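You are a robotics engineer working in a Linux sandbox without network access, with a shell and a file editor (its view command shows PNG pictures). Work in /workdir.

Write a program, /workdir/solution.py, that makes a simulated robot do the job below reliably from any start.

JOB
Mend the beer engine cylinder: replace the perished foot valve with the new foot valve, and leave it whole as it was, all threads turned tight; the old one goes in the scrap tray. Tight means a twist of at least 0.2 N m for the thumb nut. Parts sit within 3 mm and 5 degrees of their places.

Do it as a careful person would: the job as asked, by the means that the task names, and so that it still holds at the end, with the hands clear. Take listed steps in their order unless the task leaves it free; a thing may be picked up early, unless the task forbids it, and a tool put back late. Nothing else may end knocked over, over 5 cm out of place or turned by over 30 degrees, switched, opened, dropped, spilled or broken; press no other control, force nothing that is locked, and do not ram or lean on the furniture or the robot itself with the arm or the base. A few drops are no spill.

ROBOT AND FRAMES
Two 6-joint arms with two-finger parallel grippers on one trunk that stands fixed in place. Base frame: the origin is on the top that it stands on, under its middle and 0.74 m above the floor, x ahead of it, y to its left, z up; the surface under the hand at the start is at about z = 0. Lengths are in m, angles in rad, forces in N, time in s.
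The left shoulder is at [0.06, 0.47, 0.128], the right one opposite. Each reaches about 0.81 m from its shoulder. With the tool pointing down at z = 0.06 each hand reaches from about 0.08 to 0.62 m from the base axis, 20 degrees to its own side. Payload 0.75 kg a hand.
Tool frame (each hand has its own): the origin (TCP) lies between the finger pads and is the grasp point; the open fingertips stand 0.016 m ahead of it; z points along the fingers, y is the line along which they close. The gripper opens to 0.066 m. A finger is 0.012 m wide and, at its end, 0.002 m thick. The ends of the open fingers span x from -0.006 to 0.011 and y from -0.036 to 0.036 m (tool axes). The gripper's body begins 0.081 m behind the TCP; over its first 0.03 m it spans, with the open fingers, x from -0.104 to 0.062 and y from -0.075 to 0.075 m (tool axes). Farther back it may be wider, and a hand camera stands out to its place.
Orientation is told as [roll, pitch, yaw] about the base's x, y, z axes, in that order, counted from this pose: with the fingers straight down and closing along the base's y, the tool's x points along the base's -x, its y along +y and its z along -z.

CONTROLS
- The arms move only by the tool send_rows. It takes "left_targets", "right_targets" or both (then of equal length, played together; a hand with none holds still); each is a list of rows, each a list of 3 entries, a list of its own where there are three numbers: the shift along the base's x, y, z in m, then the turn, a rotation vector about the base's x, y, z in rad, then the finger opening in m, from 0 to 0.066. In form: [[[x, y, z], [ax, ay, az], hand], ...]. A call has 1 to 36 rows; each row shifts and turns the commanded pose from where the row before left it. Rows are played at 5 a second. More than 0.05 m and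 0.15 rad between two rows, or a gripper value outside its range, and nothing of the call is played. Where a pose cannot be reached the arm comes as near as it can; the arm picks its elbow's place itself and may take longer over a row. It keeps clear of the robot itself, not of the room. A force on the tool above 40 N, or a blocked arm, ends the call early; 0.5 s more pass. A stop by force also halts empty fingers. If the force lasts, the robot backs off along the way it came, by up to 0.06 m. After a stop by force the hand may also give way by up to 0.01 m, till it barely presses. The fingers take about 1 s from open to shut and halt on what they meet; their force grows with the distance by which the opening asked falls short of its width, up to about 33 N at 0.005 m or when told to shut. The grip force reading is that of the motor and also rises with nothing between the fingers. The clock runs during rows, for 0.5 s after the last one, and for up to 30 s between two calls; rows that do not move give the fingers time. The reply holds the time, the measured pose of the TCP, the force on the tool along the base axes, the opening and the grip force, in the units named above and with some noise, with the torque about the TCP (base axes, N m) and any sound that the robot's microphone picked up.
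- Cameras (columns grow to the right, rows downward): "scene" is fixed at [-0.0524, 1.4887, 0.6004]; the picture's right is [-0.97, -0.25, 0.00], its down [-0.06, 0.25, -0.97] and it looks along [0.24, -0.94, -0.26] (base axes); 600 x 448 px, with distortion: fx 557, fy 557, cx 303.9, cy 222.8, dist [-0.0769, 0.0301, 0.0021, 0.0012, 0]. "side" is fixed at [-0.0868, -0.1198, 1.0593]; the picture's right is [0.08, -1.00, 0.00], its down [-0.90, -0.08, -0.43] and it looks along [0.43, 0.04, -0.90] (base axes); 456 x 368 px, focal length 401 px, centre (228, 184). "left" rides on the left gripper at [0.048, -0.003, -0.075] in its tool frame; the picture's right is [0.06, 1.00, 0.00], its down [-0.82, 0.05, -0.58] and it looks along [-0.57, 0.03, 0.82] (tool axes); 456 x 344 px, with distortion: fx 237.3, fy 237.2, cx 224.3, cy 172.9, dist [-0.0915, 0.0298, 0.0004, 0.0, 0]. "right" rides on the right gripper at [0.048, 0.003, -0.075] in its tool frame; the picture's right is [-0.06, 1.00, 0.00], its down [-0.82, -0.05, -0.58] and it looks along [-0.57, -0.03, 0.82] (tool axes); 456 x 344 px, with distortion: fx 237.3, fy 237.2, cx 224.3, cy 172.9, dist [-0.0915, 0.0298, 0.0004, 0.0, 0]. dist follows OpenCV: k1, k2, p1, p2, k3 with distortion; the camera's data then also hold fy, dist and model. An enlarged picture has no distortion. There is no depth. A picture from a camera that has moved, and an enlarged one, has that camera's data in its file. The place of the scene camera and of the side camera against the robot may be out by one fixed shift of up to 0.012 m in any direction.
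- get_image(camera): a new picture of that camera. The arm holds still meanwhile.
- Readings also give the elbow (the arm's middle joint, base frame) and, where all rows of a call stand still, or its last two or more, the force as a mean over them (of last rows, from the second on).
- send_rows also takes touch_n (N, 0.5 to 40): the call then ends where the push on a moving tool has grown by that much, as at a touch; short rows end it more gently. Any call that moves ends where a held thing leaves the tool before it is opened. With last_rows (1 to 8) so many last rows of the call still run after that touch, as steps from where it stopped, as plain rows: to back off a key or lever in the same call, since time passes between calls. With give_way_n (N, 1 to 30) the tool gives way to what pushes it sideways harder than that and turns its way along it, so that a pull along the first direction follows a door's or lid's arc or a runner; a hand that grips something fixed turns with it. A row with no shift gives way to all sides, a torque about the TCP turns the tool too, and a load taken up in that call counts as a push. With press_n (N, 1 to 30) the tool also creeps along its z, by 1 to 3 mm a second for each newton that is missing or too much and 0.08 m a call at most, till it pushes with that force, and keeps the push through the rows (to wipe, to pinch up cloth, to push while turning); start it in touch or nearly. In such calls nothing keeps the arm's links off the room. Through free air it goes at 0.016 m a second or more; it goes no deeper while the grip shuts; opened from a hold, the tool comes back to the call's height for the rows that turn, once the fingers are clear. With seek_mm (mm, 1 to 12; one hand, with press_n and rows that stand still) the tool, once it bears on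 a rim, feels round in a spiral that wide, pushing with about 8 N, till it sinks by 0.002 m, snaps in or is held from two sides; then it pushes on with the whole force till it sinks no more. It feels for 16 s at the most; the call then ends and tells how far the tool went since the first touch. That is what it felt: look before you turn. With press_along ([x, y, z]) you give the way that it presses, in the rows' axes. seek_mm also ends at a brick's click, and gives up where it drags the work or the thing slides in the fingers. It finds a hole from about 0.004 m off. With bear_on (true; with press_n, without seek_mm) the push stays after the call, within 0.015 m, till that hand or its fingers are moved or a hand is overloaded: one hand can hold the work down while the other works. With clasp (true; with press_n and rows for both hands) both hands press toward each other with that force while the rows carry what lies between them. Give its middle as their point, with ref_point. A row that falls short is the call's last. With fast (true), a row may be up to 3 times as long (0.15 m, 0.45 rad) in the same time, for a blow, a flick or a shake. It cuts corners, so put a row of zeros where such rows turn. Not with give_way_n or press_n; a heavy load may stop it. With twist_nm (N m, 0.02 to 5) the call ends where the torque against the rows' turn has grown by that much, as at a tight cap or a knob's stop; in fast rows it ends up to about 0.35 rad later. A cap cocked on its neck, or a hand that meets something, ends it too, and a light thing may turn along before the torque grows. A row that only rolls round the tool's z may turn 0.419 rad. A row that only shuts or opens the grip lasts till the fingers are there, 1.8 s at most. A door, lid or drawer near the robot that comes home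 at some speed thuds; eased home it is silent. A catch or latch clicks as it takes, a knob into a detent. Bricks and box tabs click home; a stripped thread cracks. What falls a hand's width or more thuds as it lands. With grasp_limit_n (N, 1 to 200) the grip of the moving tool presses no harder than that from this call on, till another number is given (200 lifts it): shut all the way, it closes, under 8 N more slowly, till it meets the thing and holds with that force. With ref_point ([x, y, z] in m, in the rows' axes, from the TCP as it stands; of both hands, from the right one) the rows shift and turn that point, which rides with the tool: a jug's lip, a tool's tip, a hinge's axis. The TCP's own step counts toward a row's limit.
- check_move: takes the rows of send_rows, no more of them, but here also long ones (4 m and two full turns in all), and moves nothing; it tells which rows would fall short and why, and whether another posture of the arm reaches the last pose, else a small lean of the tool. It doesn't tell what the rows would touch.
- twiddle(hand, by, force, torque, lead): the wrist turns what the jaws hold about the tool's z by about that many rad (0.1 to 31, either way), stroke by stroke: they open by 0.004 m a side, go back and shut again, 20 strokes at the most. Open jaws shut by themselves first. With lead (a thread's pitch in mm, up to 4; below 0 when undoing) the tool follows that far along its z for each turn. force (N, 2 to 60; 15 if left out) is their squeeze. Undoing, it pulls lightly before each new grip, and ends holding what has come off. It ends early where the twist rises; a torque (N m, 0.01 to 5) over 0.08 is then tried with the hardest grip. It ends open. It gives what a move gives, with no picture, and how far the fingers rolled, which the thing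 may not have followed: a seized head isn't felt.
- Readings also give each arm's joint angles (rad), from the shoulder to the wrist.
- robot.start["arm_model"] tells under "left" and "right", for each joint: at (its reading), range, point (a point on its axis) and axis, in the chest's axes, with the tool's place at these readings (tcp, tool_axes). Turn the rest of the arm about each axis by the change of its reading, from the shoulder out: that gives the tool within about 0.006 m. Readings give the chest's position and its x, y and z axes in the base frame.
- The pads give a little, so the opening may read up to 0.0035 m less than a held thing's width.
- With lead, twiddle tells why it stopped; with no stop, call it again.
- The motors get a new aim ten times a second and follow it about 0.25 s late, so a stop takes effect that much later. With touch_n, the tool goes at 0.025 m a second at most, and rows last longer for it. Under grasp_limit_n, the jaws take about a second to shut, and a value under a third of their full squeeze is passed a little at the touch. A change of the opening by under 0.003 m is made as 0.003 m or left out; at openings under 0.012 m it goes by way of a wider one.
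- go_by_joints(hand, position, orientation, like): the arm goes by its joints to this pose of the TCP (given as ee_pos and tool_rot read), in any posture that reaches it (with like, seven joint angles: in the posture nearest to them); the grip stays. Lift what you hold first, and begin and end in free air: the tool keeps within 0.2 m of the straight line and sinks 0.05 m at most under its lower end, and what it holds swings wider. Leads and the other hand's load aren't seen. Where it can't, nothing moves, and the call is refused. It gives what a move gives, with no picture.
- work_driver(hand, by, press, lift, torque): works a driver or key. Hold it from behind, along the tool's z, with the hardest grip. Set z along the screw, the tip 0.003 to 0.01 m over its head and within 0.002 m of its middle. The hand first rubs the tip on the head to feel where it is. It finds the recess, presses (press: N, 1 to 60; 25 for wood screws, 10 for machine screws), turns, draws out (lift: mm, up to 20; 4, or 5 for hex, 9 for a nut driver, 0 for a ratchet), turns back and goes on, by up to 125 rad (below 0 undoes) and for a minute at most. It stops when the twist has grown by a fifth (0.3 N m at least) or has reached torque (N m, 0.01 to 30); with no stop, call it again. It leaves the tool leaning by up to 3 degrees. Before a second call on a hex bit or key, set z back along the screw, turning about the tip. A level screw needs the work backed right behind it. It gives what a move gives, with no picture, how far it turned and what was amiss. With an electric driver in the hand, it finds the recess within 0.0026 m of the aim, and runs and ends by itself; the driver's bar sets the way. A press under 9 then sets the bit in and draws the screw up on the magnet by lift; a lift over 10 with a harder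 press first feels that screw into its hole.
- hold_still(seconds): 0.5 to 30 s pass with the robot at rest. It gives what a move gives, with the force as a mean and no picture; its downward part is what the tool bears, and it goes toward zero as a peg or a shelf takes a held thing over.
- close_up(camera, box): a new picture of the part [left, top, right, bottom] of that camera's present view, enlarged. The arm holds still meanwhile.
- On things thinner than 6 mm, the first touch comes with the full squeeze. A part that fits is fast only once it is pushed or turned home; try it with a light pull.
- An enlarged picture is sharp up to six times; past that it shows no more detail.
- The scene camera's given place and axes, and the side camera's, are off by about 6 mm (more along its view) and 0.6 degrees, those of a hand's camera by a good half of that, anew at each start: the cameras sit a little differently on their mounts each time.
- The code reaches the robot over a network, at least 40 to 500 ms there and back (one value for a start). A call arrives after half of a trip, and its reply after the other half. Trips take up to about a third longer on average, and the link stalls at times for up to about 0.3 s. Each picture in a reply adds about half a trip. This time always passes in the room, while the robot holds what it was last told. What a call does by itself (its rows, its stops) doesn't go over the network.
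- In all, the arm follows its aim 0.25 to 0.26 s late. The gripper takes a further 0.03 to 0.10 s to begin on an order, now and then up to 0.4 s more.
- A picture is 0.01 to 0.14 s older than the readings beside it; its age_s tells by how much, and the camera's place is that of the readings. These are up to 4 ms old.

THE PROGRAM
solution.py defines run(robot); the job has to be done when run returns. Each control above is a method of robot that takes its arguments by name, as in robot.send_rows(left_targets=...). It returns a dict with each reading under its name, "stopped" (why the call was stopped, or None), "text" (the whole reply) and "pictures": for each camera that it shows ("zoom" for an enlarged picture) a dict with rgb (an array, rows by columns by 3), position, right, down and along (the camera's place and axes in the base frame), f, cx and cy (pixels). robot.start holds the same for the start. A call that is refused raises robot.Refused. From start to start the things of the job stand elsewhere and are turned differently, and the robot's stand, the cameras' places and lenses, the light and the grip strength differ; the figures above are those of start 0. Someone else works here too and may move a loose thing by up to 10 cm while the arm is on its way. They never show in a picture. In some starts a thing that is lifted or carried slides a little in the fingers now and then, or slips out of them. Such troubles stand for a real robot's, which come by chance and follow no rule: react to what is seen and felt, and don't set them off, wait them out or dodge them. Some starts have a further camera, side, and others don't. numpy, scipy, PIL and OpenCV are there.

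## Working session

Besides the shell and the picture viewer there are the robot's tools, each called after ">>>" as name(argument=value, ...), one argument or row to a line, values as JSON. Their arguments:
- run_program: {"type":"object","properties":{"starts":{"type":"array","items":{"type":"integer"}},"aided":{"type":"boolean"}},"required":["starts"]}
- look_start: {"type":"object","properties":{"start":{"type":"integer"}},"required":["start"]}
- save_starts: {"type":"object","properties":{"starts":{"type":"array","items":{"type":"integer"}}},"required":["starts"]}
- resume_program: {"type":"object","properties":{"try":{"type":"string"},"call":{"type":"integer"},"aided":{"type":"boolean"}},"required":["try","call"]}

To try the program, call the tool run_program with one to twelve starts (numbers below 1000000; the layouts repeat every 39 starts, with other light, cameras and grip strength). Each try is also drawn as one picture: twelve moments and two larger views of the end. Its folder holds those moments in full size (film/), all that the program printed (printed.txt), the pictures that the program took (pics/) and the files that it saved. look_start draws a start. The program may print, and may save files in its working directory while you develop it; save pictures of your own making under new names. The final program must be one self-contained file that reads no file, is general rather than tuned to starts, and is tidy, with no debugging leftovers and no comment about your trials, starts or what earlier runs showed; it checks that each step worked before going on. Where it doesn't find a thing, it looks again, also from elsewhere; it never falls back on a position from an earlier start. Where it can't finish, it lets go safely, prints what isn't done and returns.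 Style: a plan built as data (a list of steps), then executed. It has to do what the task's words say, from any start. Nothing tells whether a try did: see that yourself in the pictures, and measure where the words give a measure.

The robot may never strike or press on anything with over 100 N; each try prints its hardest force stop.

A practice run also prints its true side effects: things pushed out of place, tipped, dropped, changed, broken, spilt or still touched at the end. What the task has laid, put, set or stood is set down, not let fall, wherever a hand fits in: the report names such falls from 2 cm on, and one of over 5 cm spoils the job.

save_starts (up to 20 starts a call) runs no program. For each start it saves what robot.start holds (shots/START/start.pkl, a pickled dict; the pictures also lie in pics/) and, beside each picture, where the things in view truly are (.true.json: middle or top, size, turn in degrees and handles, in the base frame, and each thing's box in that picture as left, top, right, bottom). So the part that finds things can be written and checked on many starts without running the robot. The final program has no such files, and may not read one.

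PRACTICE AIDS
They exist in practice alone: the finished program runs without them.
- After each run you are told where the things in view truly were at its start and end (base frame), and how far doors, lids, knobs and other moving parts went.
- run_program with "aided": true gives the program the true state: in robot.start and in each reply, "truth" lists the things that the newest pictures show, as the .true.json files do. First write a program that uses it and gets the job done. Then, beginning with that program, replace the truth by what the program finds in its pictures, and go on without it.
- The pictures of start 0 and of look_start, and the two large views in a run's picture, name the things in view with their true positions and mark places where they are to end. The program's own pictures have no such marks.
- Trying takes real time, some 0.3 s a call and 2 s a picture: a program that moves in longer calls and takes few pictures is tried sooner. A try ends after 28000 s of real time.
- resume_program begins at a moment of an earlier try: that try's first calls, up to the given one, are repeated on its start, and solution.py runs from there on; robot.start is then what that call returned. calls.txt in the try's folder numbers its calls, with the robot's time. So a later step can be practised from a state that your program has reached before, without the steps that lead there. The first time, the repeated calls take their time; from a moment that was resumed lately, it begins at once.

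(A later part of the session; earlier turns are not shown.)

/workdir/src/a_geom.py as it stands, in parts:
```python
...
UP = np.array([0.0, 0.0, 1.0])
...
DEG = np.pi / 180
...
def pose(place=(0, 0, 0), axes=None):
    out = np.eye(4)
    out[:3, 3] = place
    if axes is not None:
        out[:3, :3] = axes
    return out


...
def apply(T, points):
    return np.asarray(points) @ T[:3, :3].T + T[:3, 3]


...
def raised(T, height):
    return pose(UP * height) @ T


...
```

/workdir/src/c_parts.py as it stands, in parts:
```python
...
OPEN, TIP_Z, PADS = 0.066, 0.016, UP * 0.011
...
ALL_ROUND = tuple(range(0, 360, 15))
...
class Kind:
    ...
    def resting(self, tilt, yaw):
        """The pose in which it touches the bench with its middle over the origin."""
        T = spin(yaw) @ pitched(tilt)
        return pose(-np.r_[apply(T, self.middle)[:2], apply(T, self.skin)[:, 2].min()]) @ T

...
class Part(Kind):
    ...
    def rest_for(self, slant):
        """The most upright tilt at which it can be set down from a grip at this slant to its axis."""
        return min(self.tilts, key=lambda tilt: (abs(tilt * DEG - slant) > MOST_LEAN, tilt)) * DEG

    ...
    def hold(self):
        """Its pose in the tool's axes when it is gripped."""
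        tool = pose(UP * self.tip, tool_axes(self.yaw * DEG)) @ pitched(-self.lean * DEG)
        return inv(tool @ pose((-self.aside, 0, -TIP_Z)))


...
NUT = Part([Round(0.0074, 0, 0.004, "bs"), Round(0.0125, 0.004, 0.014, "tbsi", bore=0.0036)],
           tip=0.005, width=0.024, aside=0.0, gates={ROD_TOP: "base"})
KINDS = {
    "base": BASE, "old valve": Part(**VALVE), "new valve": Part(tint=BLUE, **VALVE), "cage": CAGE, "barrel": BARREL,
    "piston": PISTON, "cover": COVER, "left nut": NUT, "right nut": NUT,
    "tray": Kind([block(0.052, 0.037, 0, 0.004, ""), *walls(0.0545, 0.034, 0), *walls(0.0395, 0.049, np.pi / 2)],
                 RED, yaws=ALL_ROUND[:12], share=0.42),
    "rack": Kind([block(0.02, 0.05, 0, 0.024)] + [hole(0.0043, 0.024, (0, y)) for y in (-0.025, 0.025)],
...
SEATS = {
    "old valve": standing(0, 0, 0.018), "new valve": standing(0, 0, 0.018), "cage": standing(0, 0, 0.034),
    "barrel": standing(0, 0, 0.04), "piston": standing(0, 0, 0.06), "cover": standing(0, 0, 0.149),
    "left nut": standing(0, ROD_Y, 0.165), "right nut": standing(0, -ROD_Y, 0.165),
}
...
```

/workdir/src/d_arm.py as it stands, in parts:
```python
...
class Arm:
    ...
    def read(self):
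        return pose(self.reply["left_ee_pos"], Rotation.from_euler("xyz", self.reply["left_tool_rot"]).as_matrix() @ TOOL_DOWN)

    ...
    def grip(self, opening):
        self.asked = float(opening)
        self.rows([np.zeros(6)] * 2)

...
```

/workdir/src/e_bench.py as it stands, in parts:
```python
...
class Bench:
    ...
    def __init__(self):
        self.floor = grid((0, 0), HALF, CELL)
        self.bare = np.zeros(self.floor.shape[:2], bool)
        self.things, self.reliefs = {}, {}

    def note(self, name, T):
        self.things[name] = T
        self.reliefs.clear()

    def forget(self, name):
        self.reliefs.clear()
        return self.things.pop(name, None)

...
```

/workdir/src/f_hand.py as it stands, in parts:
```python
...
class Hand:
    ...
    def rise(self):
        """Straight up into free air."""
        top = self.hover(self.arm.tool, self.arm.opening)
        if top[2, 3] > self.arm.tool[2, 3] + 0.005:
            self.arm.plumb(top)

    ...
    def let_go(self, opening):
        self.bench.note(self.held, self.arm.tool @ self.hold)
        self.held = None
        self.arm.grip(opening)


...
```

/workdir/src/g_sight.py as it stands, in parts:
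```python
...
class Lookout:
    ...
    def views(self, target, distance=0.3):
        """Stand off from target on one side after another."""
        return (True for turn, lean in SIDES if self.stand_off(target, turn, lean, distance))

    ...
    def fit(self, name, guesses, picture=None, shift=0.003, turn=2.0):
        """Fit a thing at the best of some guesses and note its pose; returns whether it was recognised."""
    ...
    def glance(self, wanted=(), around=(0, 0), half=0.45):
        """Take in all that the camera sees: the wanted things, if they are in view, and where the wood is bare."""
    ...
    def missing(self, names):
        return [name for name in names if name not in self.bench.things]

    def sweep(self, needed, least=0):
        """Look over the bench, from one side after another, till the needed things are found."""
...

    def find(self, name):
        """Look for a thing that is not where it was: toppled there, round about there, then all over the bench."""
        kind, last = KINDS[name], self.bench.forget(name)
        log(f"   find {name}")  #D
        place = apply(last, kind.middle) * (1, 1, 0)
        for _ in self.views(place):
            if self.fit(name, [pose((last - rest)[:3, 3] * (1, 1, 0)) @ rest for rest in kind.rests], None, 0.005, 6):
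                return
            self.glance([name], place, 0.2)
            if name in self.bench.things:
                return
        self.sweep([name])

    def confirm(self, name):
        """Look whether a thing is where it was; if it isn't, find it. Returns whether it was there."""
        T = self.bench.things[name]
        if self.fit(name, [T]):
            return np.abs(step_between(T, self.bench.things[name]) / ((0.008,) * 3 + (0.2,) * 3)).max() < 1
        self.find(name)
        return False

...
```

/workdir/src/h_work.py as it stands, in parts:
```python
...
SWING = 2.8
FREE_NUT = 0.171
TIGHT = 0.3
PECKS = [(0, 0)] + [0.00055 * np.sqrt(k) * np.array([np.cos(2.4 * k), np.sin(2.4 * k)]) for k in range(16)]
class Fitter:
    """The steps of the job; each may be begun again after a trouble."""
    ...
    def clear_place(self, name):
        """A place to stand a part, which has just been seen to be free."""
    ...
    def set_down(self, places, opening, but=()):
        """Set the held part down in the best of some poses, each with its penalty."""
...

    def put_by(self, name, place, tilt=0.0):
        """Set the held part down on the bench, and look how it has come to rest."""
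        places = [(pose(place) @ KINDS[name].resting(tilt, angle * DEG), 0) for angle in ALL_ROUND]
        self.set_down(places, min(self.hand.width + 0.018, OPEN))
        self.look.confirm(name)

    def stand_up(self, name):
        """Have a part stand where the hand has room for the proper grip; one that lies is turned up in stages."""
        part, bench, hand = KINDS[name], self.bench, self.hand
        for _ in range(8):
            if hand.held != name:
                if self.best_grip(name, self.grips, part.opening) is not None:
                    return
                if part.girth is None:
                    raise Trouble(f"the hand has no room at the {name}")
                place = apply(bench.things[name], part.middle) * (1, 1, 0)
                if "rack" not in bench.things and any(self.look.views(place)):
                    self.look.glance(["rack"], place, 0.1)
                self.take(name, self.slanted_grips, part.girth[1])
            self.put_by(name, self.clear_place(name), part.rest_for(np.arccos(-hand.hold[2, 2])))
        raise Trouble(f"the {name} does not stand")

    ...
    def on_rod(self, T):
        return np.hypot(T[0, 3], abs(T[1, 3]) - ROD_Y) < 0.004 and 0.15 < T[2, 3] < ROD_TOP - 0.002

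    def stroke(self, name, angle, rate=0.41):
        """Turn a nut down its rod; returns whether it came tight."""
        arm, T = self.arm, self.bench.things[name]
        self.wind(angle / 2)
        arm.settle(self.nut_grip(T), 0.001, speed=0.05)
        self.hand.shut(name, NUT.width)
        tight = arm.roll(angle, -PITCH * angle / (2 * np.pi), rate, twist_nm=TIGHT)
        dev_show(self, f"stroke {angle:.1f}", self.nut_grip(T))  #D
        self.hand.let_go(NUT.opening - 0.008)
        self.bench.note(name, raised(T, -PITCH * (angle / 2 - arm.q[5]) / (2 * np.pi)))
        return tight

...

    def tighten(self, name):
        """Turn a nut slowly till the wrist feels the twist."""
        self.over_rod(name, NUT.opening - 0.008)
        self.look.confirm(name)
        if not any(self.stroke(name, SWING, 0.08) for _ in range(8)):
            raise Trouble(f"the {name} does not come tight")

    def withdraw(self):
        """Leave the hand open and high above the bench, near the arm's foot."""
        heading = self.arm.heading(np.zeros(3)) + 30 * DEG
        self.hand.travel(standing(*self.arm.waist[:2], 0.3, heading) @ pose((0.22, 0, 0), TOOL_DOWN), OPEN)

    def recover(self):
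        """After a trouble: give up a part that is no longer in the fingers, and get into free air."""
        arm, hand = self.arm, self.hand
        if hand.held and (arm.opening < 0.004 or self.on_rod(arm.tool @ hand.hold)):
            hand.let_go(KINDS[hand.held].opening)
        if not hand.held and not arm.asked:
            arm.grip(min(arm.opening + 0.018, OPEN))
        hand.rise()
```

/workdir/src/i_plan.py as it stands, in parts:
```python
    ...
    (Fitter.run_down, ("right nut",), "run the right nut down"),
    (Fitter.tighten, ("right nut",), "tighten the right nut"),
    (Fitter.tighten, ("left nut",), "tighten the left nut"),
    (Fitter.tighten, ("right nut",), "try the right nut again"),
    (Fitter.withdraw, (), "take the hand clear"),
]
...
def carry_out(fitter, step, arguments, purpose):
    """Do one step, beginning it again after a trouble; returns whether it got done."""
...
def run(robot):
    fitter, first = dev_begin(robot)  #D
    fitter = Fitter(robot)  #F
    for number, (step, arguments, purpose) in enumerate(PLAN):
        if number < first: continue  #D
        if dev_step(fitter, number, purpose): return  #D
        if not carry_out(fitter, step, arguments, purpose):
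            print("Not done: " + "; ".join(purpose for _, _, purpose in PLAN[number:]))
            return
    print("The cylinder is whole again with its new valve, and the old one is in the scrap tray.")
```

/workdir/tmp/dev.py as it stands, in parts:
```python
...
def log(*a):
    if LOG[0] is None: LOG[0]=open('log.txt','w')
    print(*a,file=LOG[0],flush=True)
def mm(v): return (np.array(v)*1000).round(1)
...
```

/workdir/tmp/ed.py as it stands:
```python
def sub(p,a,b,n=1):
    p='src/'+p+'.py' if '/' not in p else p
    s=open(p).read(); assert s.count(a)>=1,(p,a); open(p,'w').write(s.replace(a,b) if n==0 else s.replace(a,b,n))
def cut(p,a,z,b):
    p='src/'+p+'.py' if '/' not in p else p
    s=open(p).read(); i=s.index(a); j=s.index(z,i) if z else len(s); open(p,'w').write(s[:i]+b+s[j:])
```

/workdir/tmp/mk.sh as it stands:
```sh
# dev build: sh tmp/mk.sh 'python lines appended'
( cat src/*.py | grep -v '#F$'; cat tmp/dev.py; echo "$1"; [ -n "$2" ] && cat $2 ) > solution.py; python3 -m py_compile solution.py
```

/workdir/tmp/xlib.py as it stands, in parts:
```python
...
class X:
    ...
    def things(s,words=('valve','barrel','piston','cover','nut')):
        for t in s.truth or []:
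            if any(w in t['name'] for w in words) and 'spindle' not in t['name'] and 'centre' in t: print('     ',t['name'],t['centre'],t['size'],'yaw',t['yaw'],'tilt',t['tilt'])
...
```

```bash
cd /workdir; r=$(ls runs | tail -1); echo $r; grep -v "shut on .*nut\|glance\|^      \[" runs/$r/log.txt | sed 's/  */ /g; s/\[ /[/g; s/ \]/]/g; s/ cpu.*//' | cut -c1-900 | head -120
```

```text
029_start1
STEP 14 run the left nut down t=797 call 626
 choose room 0.028 yaw -75.2 lean [0. -0.] at [139.9 -32.5 21.1]
 choose room 0.028 yaw -75.2 lean [0. -0.] at [139.9 -32.5 21.1]
 [106_left_nut] share 0.58 n 274 d [-0.5 -0.7 -1.2] [-0.5 -0.1 0.] at [139.4 -33.2 -1.1] tilt 0.5 yaw 14.8
 grip at t=806 off [-0.2 0.6 -0.2] [0.3 0.3 -0.3] F [0.7, -0.4, 0.0] Tz 0.07 o 42.0 q5 -0.61
 [107_held] share 0.55 n 210 d [-0.6 0.2 0.1] [-0.2 0.9 -0.] at [-1.9 0.3 20.7] tilt 179.0 yaw 89.5
 [108_held] share 0.52 n 216 d [0.2 0.1 -0.2] [-0.2 0.1 -0.] at [-1.7 0.4 20.5] tilt 178.8 yaw 89.5
 [109_sight] share 0.00 n 0 d [0. 0. 0.] [0. 0. 0.] 
 gate 0.177 try 0 t=825 off [-0.5 1.4 -0.4] [0.1 -0.1 0.1] F [0.3, -0.7, -0.9] Tz -0.01 o 22.8 q5 2.80
 in? t=826 off [0.6 -0.4 -3.] [-0.1 -0.1 0.] F [-1.7, 2.1, 4.0] Tz 0.0 o 22.8 q5 2.80
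 in? t=827 off [0. -0.6 -3.6] [-0.2 -0.1 0.] F [-2.6, 2.1, 12.6] Tz 0.02 o 22.8 q5 2.80
 gate 0.177 try 1 t=831 off [0. -0.2 0.5] [-0.1 0. 0.1] F [0.3, 0.4, -1.9] Tz 0.04 o 22.7 q5 2.80
 in? t=832 off [2. -2.9 -2.1] [-0.3 -0.1 0.1] F [-0.6, -0.9, 0.9] Tz 0.02 o 22.7 q5 2.80
 in? t=834 off [0.6 -1. -2.6] [-0.8 -0.7 0.] F [0.2, -1.0, 0.6] Tz 0.04 o 22.7 q5 2.80
 [110_held] share 0.54 n 211 d [-0.2 -0.1 -0.] [0.1 -0.7 0.] at [-2. 0.3 20.5] tilt 179.1 yaw 89.5
 [111_sight] share 0.00 n 0 d [0. 0. 0.] [0. 0. 0.] 
 gate 0.177 try 2 t=838 off [0.2 -0.1 -0.4] [0.1 -0.2 -0.2] F [-1.0, -0.6, -1.4] Tz -0.02 o 22.7 q5 2.79
 in? t=840 off [1.1 -1.2 -3.] [-0.2 0.1 0.] F [-1.8, 1.8, 8.6] Tz -0.02 o 22.7 q5 2.79
 in? t=841 off [0.3 -0.1 -5.9] [-0.3 -0.1 0.1] F [-0.2, -1.9, 0.9] Tz -0.02 o 22.7 q5 2.79
 lowered t=842 off [-0.7 0.5 -0.8] [0.1 0. 0.1] F [-3.1, 2.8, 9.3] Tz 0.0 o 22.7 q5 2.80
 bears t=842 off [-0.7 0.5 -0.8] [0.1 0. 0.1] F [-2.3, 2.0, 9.5] Tz -0.03 o 22.7 q5 2.80
 [112_cover] share 0.83 n 216 d [-0.4 0.5 0.7] [-0.1 0.2 -0.] at [0.4 0.5 149.4] tilt 0.4 yaw -0.0
 [113_left_nut] share 0.67 n 288 d [1.1 -0.2 1.3] [0.1 -0.3 0.] at [0.1 49.8 170.] tilt 0.7 yaw -119.4
 gap 4.8 [('top cover', 0.165, -88.0, 0), ('thumb nut', 0.177, 41.0, 0), ('thumb nut', 0.007, -117.0, 0)]
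 stroke 4.5 t=865 off [0. -0.3 -1.7] [-0.7 -0.4 0.] F [0.8, 0.4, 6.7] Tz 0.06 o 24.1 q5 -2.26
 stroke 4.5 t=879 off [0.9 -0.1 0.3] [-0.2 -0.3 -0.] F [-0.3, 0.7, 4.0] Tz 0.07 o 22.7 q5 -2.26
 stroke 4.5 t=888 off [-0.7 0. -2.3] [0.3 0.4 -0.] F [2.6, -2.2, 0.7] Tz 0.07 o 23.2 q5 -2.25
 stroke 4.5 t=898 off [-1.3 0. -0.1] [0.5 0.2 -0.] F [-3.2, 3.1, 0.3] Tz 0.0 o 24.4 q5 -2.26
 stroke 4.5 t=907 off [1.6 -0.2 -0.4] [0.4 -0.2 -0.] F [1.3, 0.6, -0.3] Tz 0.09 o 23.0 q5 -2.25
 [114_cover] share 0.82 n 211 d [-0.1 -0.1 0.1] [-0.1 0.1 -0.1] at [0.3 0.4 149.5] tilt 0.5 yaw -0.1
 [115_left_nut] share 0.63 n 289 d [0. -0.1 -0.1] [-0.2 -0. -0.] at [0.1 49.7 166.3] tilt 0.8 yaw -119.4
 gap 1.1 [('top cover', 0.165, -88.0, 0), ('thumb nut', 0.173, -159.0, 0), ('thumb nut', 0.007, -117.0, 0)]
 stroke 4.4 t=924 off [0.5 0.2 0.5] [-0.7 -0.5 0.] F [0.7, -1.0, 0.5] Tz 0.06 o 23.2 q5 -2.19
 [116_cover] share 0.78 n 224 d [-0. 0.3 -0.1] [0.1 -0.1 0.] at [0.3 0.7 149.4] tilt 0.4 yaw -0.0
 [117_left_nut] share 0.60 n 289 d [0. 0.1 -0.1] [0.2 -0.2 0.] at [0.1 49.9 165.6] tilt 1.0 yaw -119.4
 gap 0.3 [('top cover', 0.165, -88.0, 0), ('thumb nut', 0.173, -53.0, 0), ('thumb nut', 0.007, -117.0, 0)]
STEP 15 run the right nut down t=933 call 727
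 choose room 0.028 yaw -75.0 lean [0. -0.] at [-8.5 -175.7 21.]
 choose room 0.028 yaw -75.0 lean [0. -0.] at [-8.5 -175.7 21.]
 [118_right_nut] share 0.58 n 271 d [-0.4 0.2 -1.1] [0.9 0.3 0.] at [-8.9 -175.5 -1.1] tilt 1.0 yaw 15.0
 grip at t=946 off [0.5 -0. 0.9] [0.3 -0.3 -0.3] F [-0.5, 1.1, -1.0] Tz 0.0 o 42.1 q5 -0.10
 [119_held] share 0.57 n 236 d [-0.6 0. -0.6] [-0.1 -0.3 -0.] at [-0.6 -0. 21.3] tilt 179.4 yaw 89.8
 [120_held] share 0.58 n 237 d [0.1 0. 0.1] [0. 0.6 0.] at [-0.5 -0. 21.3] tilt 179.7 yaw 89.8
 [121_sight] share 0.74 n 203 d [0.2 0.1 0.3] [0.1 0. -0.] 
 gate 0.177 try 0 t=962 off [-0.3 0.1 -0.1] [0. 0.3 0.1] F [-0.6, -2.0, -0.8] Tz 0.06 o 24.4 q5 2.76
 in? t=963 off [1.7 -0.5 -2.5] [-0.3 -0.3 -0.] F [1.4, -2.2, 1.6] Tz -0.01 o 24.4 q5 2.76
 in? t=964 off [-0.3 0.6 -6.3] [-0.3 -0.1 -0.] F [0.2, 0.0, 0.6] Tz 0.01 o 24.4 q5 2.76
 lowered t=965 off [-0.4 0.3 -0.3] [0.1 0.2 -0.] F [-0.7, -0.6, -1.3] Tz 0.01 o 24.5 q5 2.76
 bears t=966 off [-0.4 0.3 -0.3] [0.1 0.2 -0.] F [0.6, 0.6, 2.3] Tz -0.04 o 24.4 q5 2.76
 [122_cover] share 0.79 n 225 d [0.3 -0.6 -1.8] [-0.8 0.2 -0.3] at [0.6 0.1 147.6] tilt 1.1 yaw -0.4
 [123_right_nut] share 0.58 n 273 d [0.4 -0.7 0.] [-1.2 -0.1 0.] at [-0.3 -50.7 169.7] tilt 0.6 yaw -131.6
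 gap 5.2 [('top cover', 0.165, -88.0, 0), ('thumb nut', 0.173, -53.0, 0), ('thumb nut', 0.177, 97.0, 0)]
 stroke 5.1 t=990 off [0.4 -0. 0.8] [-0.7 -0.1 0.] F [1.8, -2.2, -0.1] Tz 0.04 o 22.7 q5 -2.54
 stroke 5.1 t=1001 off [0.6 -0.1 -1.8] [0.4 -0.2 0.] F [-0.3, 1.8, -0.5] Tz 0.03 o 24.4 q5 -2.52
 stroke 5.1 t=1015 off [0.9 -0.1 -0.8] [-0.1 -0.6 -0.] F [0.0, 0.2, -1.0] Tz 0.04 o 22.8 q5 -2.53
 stroke 5.1 t=1026 off [2. -0.7 -0.5] [-0.7 -0.4 0.] F [3.9, -5.5, 0.2] Tz 0.1 o 23.1 q5 -2.53
 stroke 5.1 t=1036 off [1.4 -0.5 -0.8] [-0.5 -0.2 0.] F [1.8, -2.0, -0.7] Tz 0.08 o 23.9 q5 -2.52
 [124_cover] share 0.83 n 230 d [-0.2 0.4 1.] [0.5 0.3 0.2] at [0.4 0.5 148.6] tilt 0.9 yaw -0.2
 [125_right_nut] share 0.60 n 267 d [0.2 0.2 0.4] [-0.2 -0.3 0.] at [-0.1 -50.4 166.1] tilt 0.9 yaw -131.6
 gap 1.1 [('top cover', 0.165, -88.0, 0), ('thumb nut', 0.173, -53.0, 0), ('thumb nut', 0.173, 105.0, 0)]
 stroke 4.1 t=1055 off [0.2 -0.1 -0.2] [-0.9 -0.4 -0.] F [2.8, -4.7, 1.0] Tz 0.08 o 24.4 q5 -2.08
 [126_cover] share 0.80 n 196 d [0.3 -0.2 -1.] [-0.5 -0.3 -0.2] at [0.7 0.3 147.6] tilt 1.1 yaw -0.4
 [127_right_nut] share 0.58 n 281 d [-0. -0.1 -0.4] [0.5 -0.1 0.] at [-0.1 -50.5 165.] tilt 0.6 yaw -131.5
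 gap 0.6 [('top cover', 0.165, -88.0, 0), ('thumb nut', 0.173, -53.0, 0), ('thumb nut', 0.172, -129.0, 0)]
STEP 16 tighten the right nut t=1064 call 816
[{'name': 'thumb nut', 'centre': [0.223, 0.292, 0.173], 'size': [0.026, 0.026, 0.014], 'yaw': -53.0, 'tilt': 0, 'foot_top_z': [0.166, 0.18]}, {'name': 'thumb nut', 'centre': [0.227, 0.192, 0.172], 'size': [0.026, 0.026, 0.014], 'yaw': -129.0, 'tilt': 0, 'foot_top_z': [0.165, 0.179]}]
 [128_cover] share 0.80 n 180 d [0.3 -0. 0.2] [-0.1 -0.1 -0.1] at [1. 0.2 147.7] tilt 1.2 yaw -0.4
 [129_right_nut] share 0.56 n 294 d [0.3 0.1 0.3] [-0. -0.1 0.] at [0.2 -50.4 165.3] tilt 0.7 yaw -131.5
 gap 0.6 [('top cover', 0.165, -88.0, 0), ('thumb nut', 0.173, -53.0, 0), ('thumb nut', 0.172, -129.0, 0)]
right nut 2.77:0.09 2.75:0.05 2.73:0.06 2.70:0.07 2.56:0.07 2.41:0.03 2.26:0.03 2.11:0.08 1.97:0.06 1.81:0.08 1.66:0.06 1.51:0.04 1.36:0.03 1.22:0.02 1.06:0.06 0.91:0.08 0.76:0.08 0.62:0.04 0.46:0.05 0.32:0.07 0.15:0.05 0.02:0.07 -0.13:0.09 -0.29:0.07 -0.45:0.07 -0.58:0.08 -0.74:0.04 -0.89:0.06 -1.04:0.07 -1.19:0.07 -1.33:0.07 -1.49:0.05 -1.64:0.13 -1.66:0.15 -1.68:0.1 -1.82:0.12 -1.98:0.15 -2.00:0.17 -2.02:0.15 -2.04:0.17 -2.05:0.15 -2.08:0.17 -2.10:0.14 -2.11:0.16 -2.13:0.15 -2.16:0.18 -2.17:0.25 -2.19:0.17 -2.21:0.19 -2.24:0.21 -2.26:0.22 -2.28:0.25 -2.30:0.25 -2.32:0.25 -2.33:0.21 -2.35:0.22 -2.38:0.27 -2.40:0.22 -2.42:0.29 -2.44:0.28 -2.46:0.27 -2.48:0.28 -2.49:0.29 -2.51:0.3 -2.53:0.3 -2.55:0.31 -2.57:0.32 -2.60:0.29 -2.61:0.27 -2.63:0.27 -2.66:0.32 -2.67:0.28 -2.70:0.27 -2.71:0.3 -2.73:0.24 -2.76:0.24 -2.77:0.21 -2.80:0.24 -2.82:0.27
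right nut 2.64:0.2 2.62:0.1 2.47:0.02 2.32:0.28 2.30:0.27 2.29:0.27 2.26:0.3 2.25:0.29 2.23:0.31 2.20:0.33 2.18:0.39
 [130_cover] share 0.89 n 227 d [-0.6 -0.3 1.8] [1.3 0.2 0.6] at [0.5 -0. 149.5] tilt 0.7 yaw 0.2
 [131_left_nut] share 0.65 n 280 d [0. -0.1 0.1] [0.2 0.1 0.] at [0.1 49.8 165.7] tilt 0.9 yaw -119.4
 gap 0.0 [('top cover', 0.165, -87.0, 1), ('thumb nut', 0.173, -53.0, 0), ('thumb nut', 0.172, -86.0, 0)]
left nut 2.79:0.01 2.77:0.08 2.75:0.03 2.73:0.05 2.58:0.1 2.43:0.16 2.41:0.13 2.39:0.08 2.24:0.16 2.23:0.12 2.08:0.14 2.05:0.15 2.03:0.11 1.89:0.13 1.86:0.15 1.84:0.11 1.69:0.18 1.67:0.17 1.65:0.11 1.50:0.16 1.48:0.15 1.46:0.12 1.31:0.17 1.29:0.15 1.27:0.11 1.12:0.16 1.10:0.18 1.08:0.2 1.05:0.14 1.04:0.15 1.01:0.11 0.87:0.25 0.85:0.17 0.83:0.18 0.81:0.14 0.79:0.18 0.77:0.13 0.74:0.2 0.73:0.14 0.70:0.14 0.69:0.18 0.67:0.14 0.65:0.14 0.63:0.13 0.61:0.17 0.59:0.15 0.56:0.19 0.55:0.13 0.53:0.2 0.51:0.18 0.49:0.2 0.47:0.17 0.45:0.22 0.43:0.19 0.41:0.19 0.39:0.19 0.37:0.2 0.35:0.25 0.33:0.18 0.31:0.2 0.29:0.19 0.28:0.2 0.25:0.21 0.24:0.19 0.21:0.19 0.19:0.21 0.18:0.2 0.16:0.19 0.14:0.24 0.11:0.2 0.10:0.23 0.07:0.19 0.06:0.15 0.03:0.23 0.01:0.22 -0.00:0.22 -0.02:0.2 -0.04:0.23 -0.06:0.19 -0.09:0.22 -0.10:0.2 -0.12:0.21 -0.15:0.3 -0.16:0.28 -0.18:0.2 -0.21:0.23 -0.23:0.3 -0.24:0.25 -0.26:0.25 -0
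 [132_cover] share 0.79 n 197 d [0.3 0. -2.1] [-1.2 -0.2 -0.5] at [0.8 0. 147.4] tilt 1.0 yaw -0.4
 [133_right_nut] share 0.56 n 277 d [-0.5 -0.2 -0.7] [-0.2 0.5 -0.] at [-0.3 -50.7 164.6] tilt 0.6 yaw -131.6
 gap 0.4 [('top cover', 0.165, -88.0, 0), ('thumb nut', 0.172, 64.0, 0), ('thumb nut', 0.172, -86.0, 0)]
right nut 2.79:0.38 2.77:0.44
 [134_cover] share 0.80 n 214 d [0.5 0. -0.7] [-0.2 -0.3 0.1] at [1.3 0.1 146.7] tilt 1.1 yaw -0.3
 [135_right_nut] share 0.60 n 263 d [0.5 0.2 -0.3] [0.3 -0.2 0.] at [0.2 -50.5 164.3] tilt 0.4 yaw -131.6
 gap 0.6 [('top cover', 0.165, -88.0, 0), ('thumb nut', 0.172, 64.0, 0), ('thumb nut', 0.172, -86.0, 0)]
[{'name': 'thumb nut', 'centre': [0.223, 0.292, 0.172], 'size': [0.026, 0.026, 0.014], 'yaw': 64.0, 'tilt': 0, 'foot_top_z': [0.165, 0.179]}, {'name': 'thumb nut', 'centre': [0.227, 0.192, 0.172], 'size': [0.026, 0.026, 0.014], 'yaw': -86.0, 'tilt': 0, 'foot_top_z': [0.165, 0.179]}]
```

```bash
cd /workdir && python3 - <<'E'
exec(open('tmp/ed.py').read())
sub('e_bench','self.things, self.reliefs = {}, {}','self.things, self.last, self.reliefs = {}, {}, {}')
sub('e_bench','        self.things[name] = T\n','        self.things[name] = self.last[name] = T\n')
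cut('g_sight','    def find(self, name):','    def confirm','''    def find(self, name):
        """Look for a thing that is not where it was: in its seat, toppled there, round about, then all over the bench."""
        kind, last = KINDS[name], self.bench.last[name]
        self.bench.forget(name)
        log(f"   find {name}")  #D
        place = apply(last, kind.middle) * (1, 1, 0)
        by_seat = name in SEATS and np.hypot(*(last - SEATS[name])[:2, 3]) < 0.03
        for _ in self.views(place + by_seat * UP * SEATS.get(name, last)[2, 3] / 2):
            if by_seat and self.fit(name, [raised(SEATS[name], height) for height in (0, 0.006, 0.012)], None, 0.004, 6):
                return
            if self.fit(name, [pose((last - rest)[:3, 3] * (1, 1, 0)) @ rest for rest in kind.rests], None, 0.005, 6):
                return
            self.glance([name], place, 0.2)
            if name in self.bench.things:
                return
        self.sweep([name])

''')
sub('h_work','TIGHT = 0.3','SNUG, TIGHT = 0.13, 0.3')
sub('h_work','''def stroke(self, name, angle, rate=0.41):
        """Turn a nut down its rod; returns whether it came tight."""''','''def stroke(self, name, angle, rate=0.41, twist=TIGHT):
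        """Turn a nut down its rod; returns whether the twist was reached."""''')
sub('h_work','rate, twist_nm=TIGHT)','rate, twist_nm=twist)')
sub('h_work','def tighten(self, name):','def tighten(self, name, twist):')
sub('h_work','self.stroke(name, SWING, 0.08) for _ in range(8)','self.stroke(name, 3.6, 0.1, twist) for _ in range(6)')
cut('h_work','    def recover(self):',None,'''    def free_hand(self):
        """After a trouble: give up a part that has left the fingers or is fast on its rod, and get into free air."""
        arm, hand, name = self.arm, self.hand, self.hand.held
        if name:
            arm.grip(0)
            if arm.opening < hand.width / 2:
                log("   DROPPED", name, mm((arm.tool @ hand.hold)[:3, 3]))  #D
                hand.let_go(0.0)
                self.bench.forget(name)
            elif self.on_rod(arm.tool @ hand.hold):
                hand.let_go(NUT.opening)
        elif not arm.asked:
            arm.grip(min(arm.opening + 0.018, OPEN))
        hand.rise()

    def recover(self):
        """Get ready to begin a step again, and find what has been lost."""
        self.free_hand()
        for name in self.look.missing(self.bench.last):
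            if name != self.hand.held:
                self.look.find(name)

    def give_up(self):
        """Set down what is in the hand, and take the hand clear."""
        self.free_hand()
        self.bench.last = dict(self.bench.things)
        if self.hand.held:
            self.put_by(self.hand.held, self.clear_place(self.hand.held))
        self.withdraw()


''')
cut('h_work','    def put_by(','        self.set_down(places, min','''    def put_by(self, name, place):
        """Set the held part down on the bench, as upright as the grip allows, and look how it has come to rest."""
        part = KINDS[name]
        tilt = part.rest_for(np.arccos(np.clip(-self.hand.hold[2, 2], -1, 1)))
        places = [(pose(place) @ part.resting(tilt, angle * DEG), 0) for angle in ALL_ROUND]
''')
sub('h_work','self.put_by(name, self.clear_place(name), part.rest_for(np.arccos(-hand.hold[2, 2])))','self.put_by(name, self.clear_place(name))')
cut('i_plan','    (Fitter.tighten, ("right nut",), "tighten','    (Fitter.withdraw','''    (Fitter.tighten, ("right nut", SNUG), "turn the right nut snug"),
    (Fitter.tighten, ("left nut", TIGHT), "tighten the left nut"),
    (Fitter.tighten, ("right nut", TIGHT), "tighten the right nut"),
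    (Fitter.tighten, ("left nut", TIGHT), "make sure that the left nut is still tight"),
''')
sub('i_plan','''            print("Not done: "''','''            carry_out(fitter, Fitter.give_up, (), "let go safely")
            print("Not done: "''')
E
sh tmp/mk.sh 'LAST=99'
```

```text
(no output)
```

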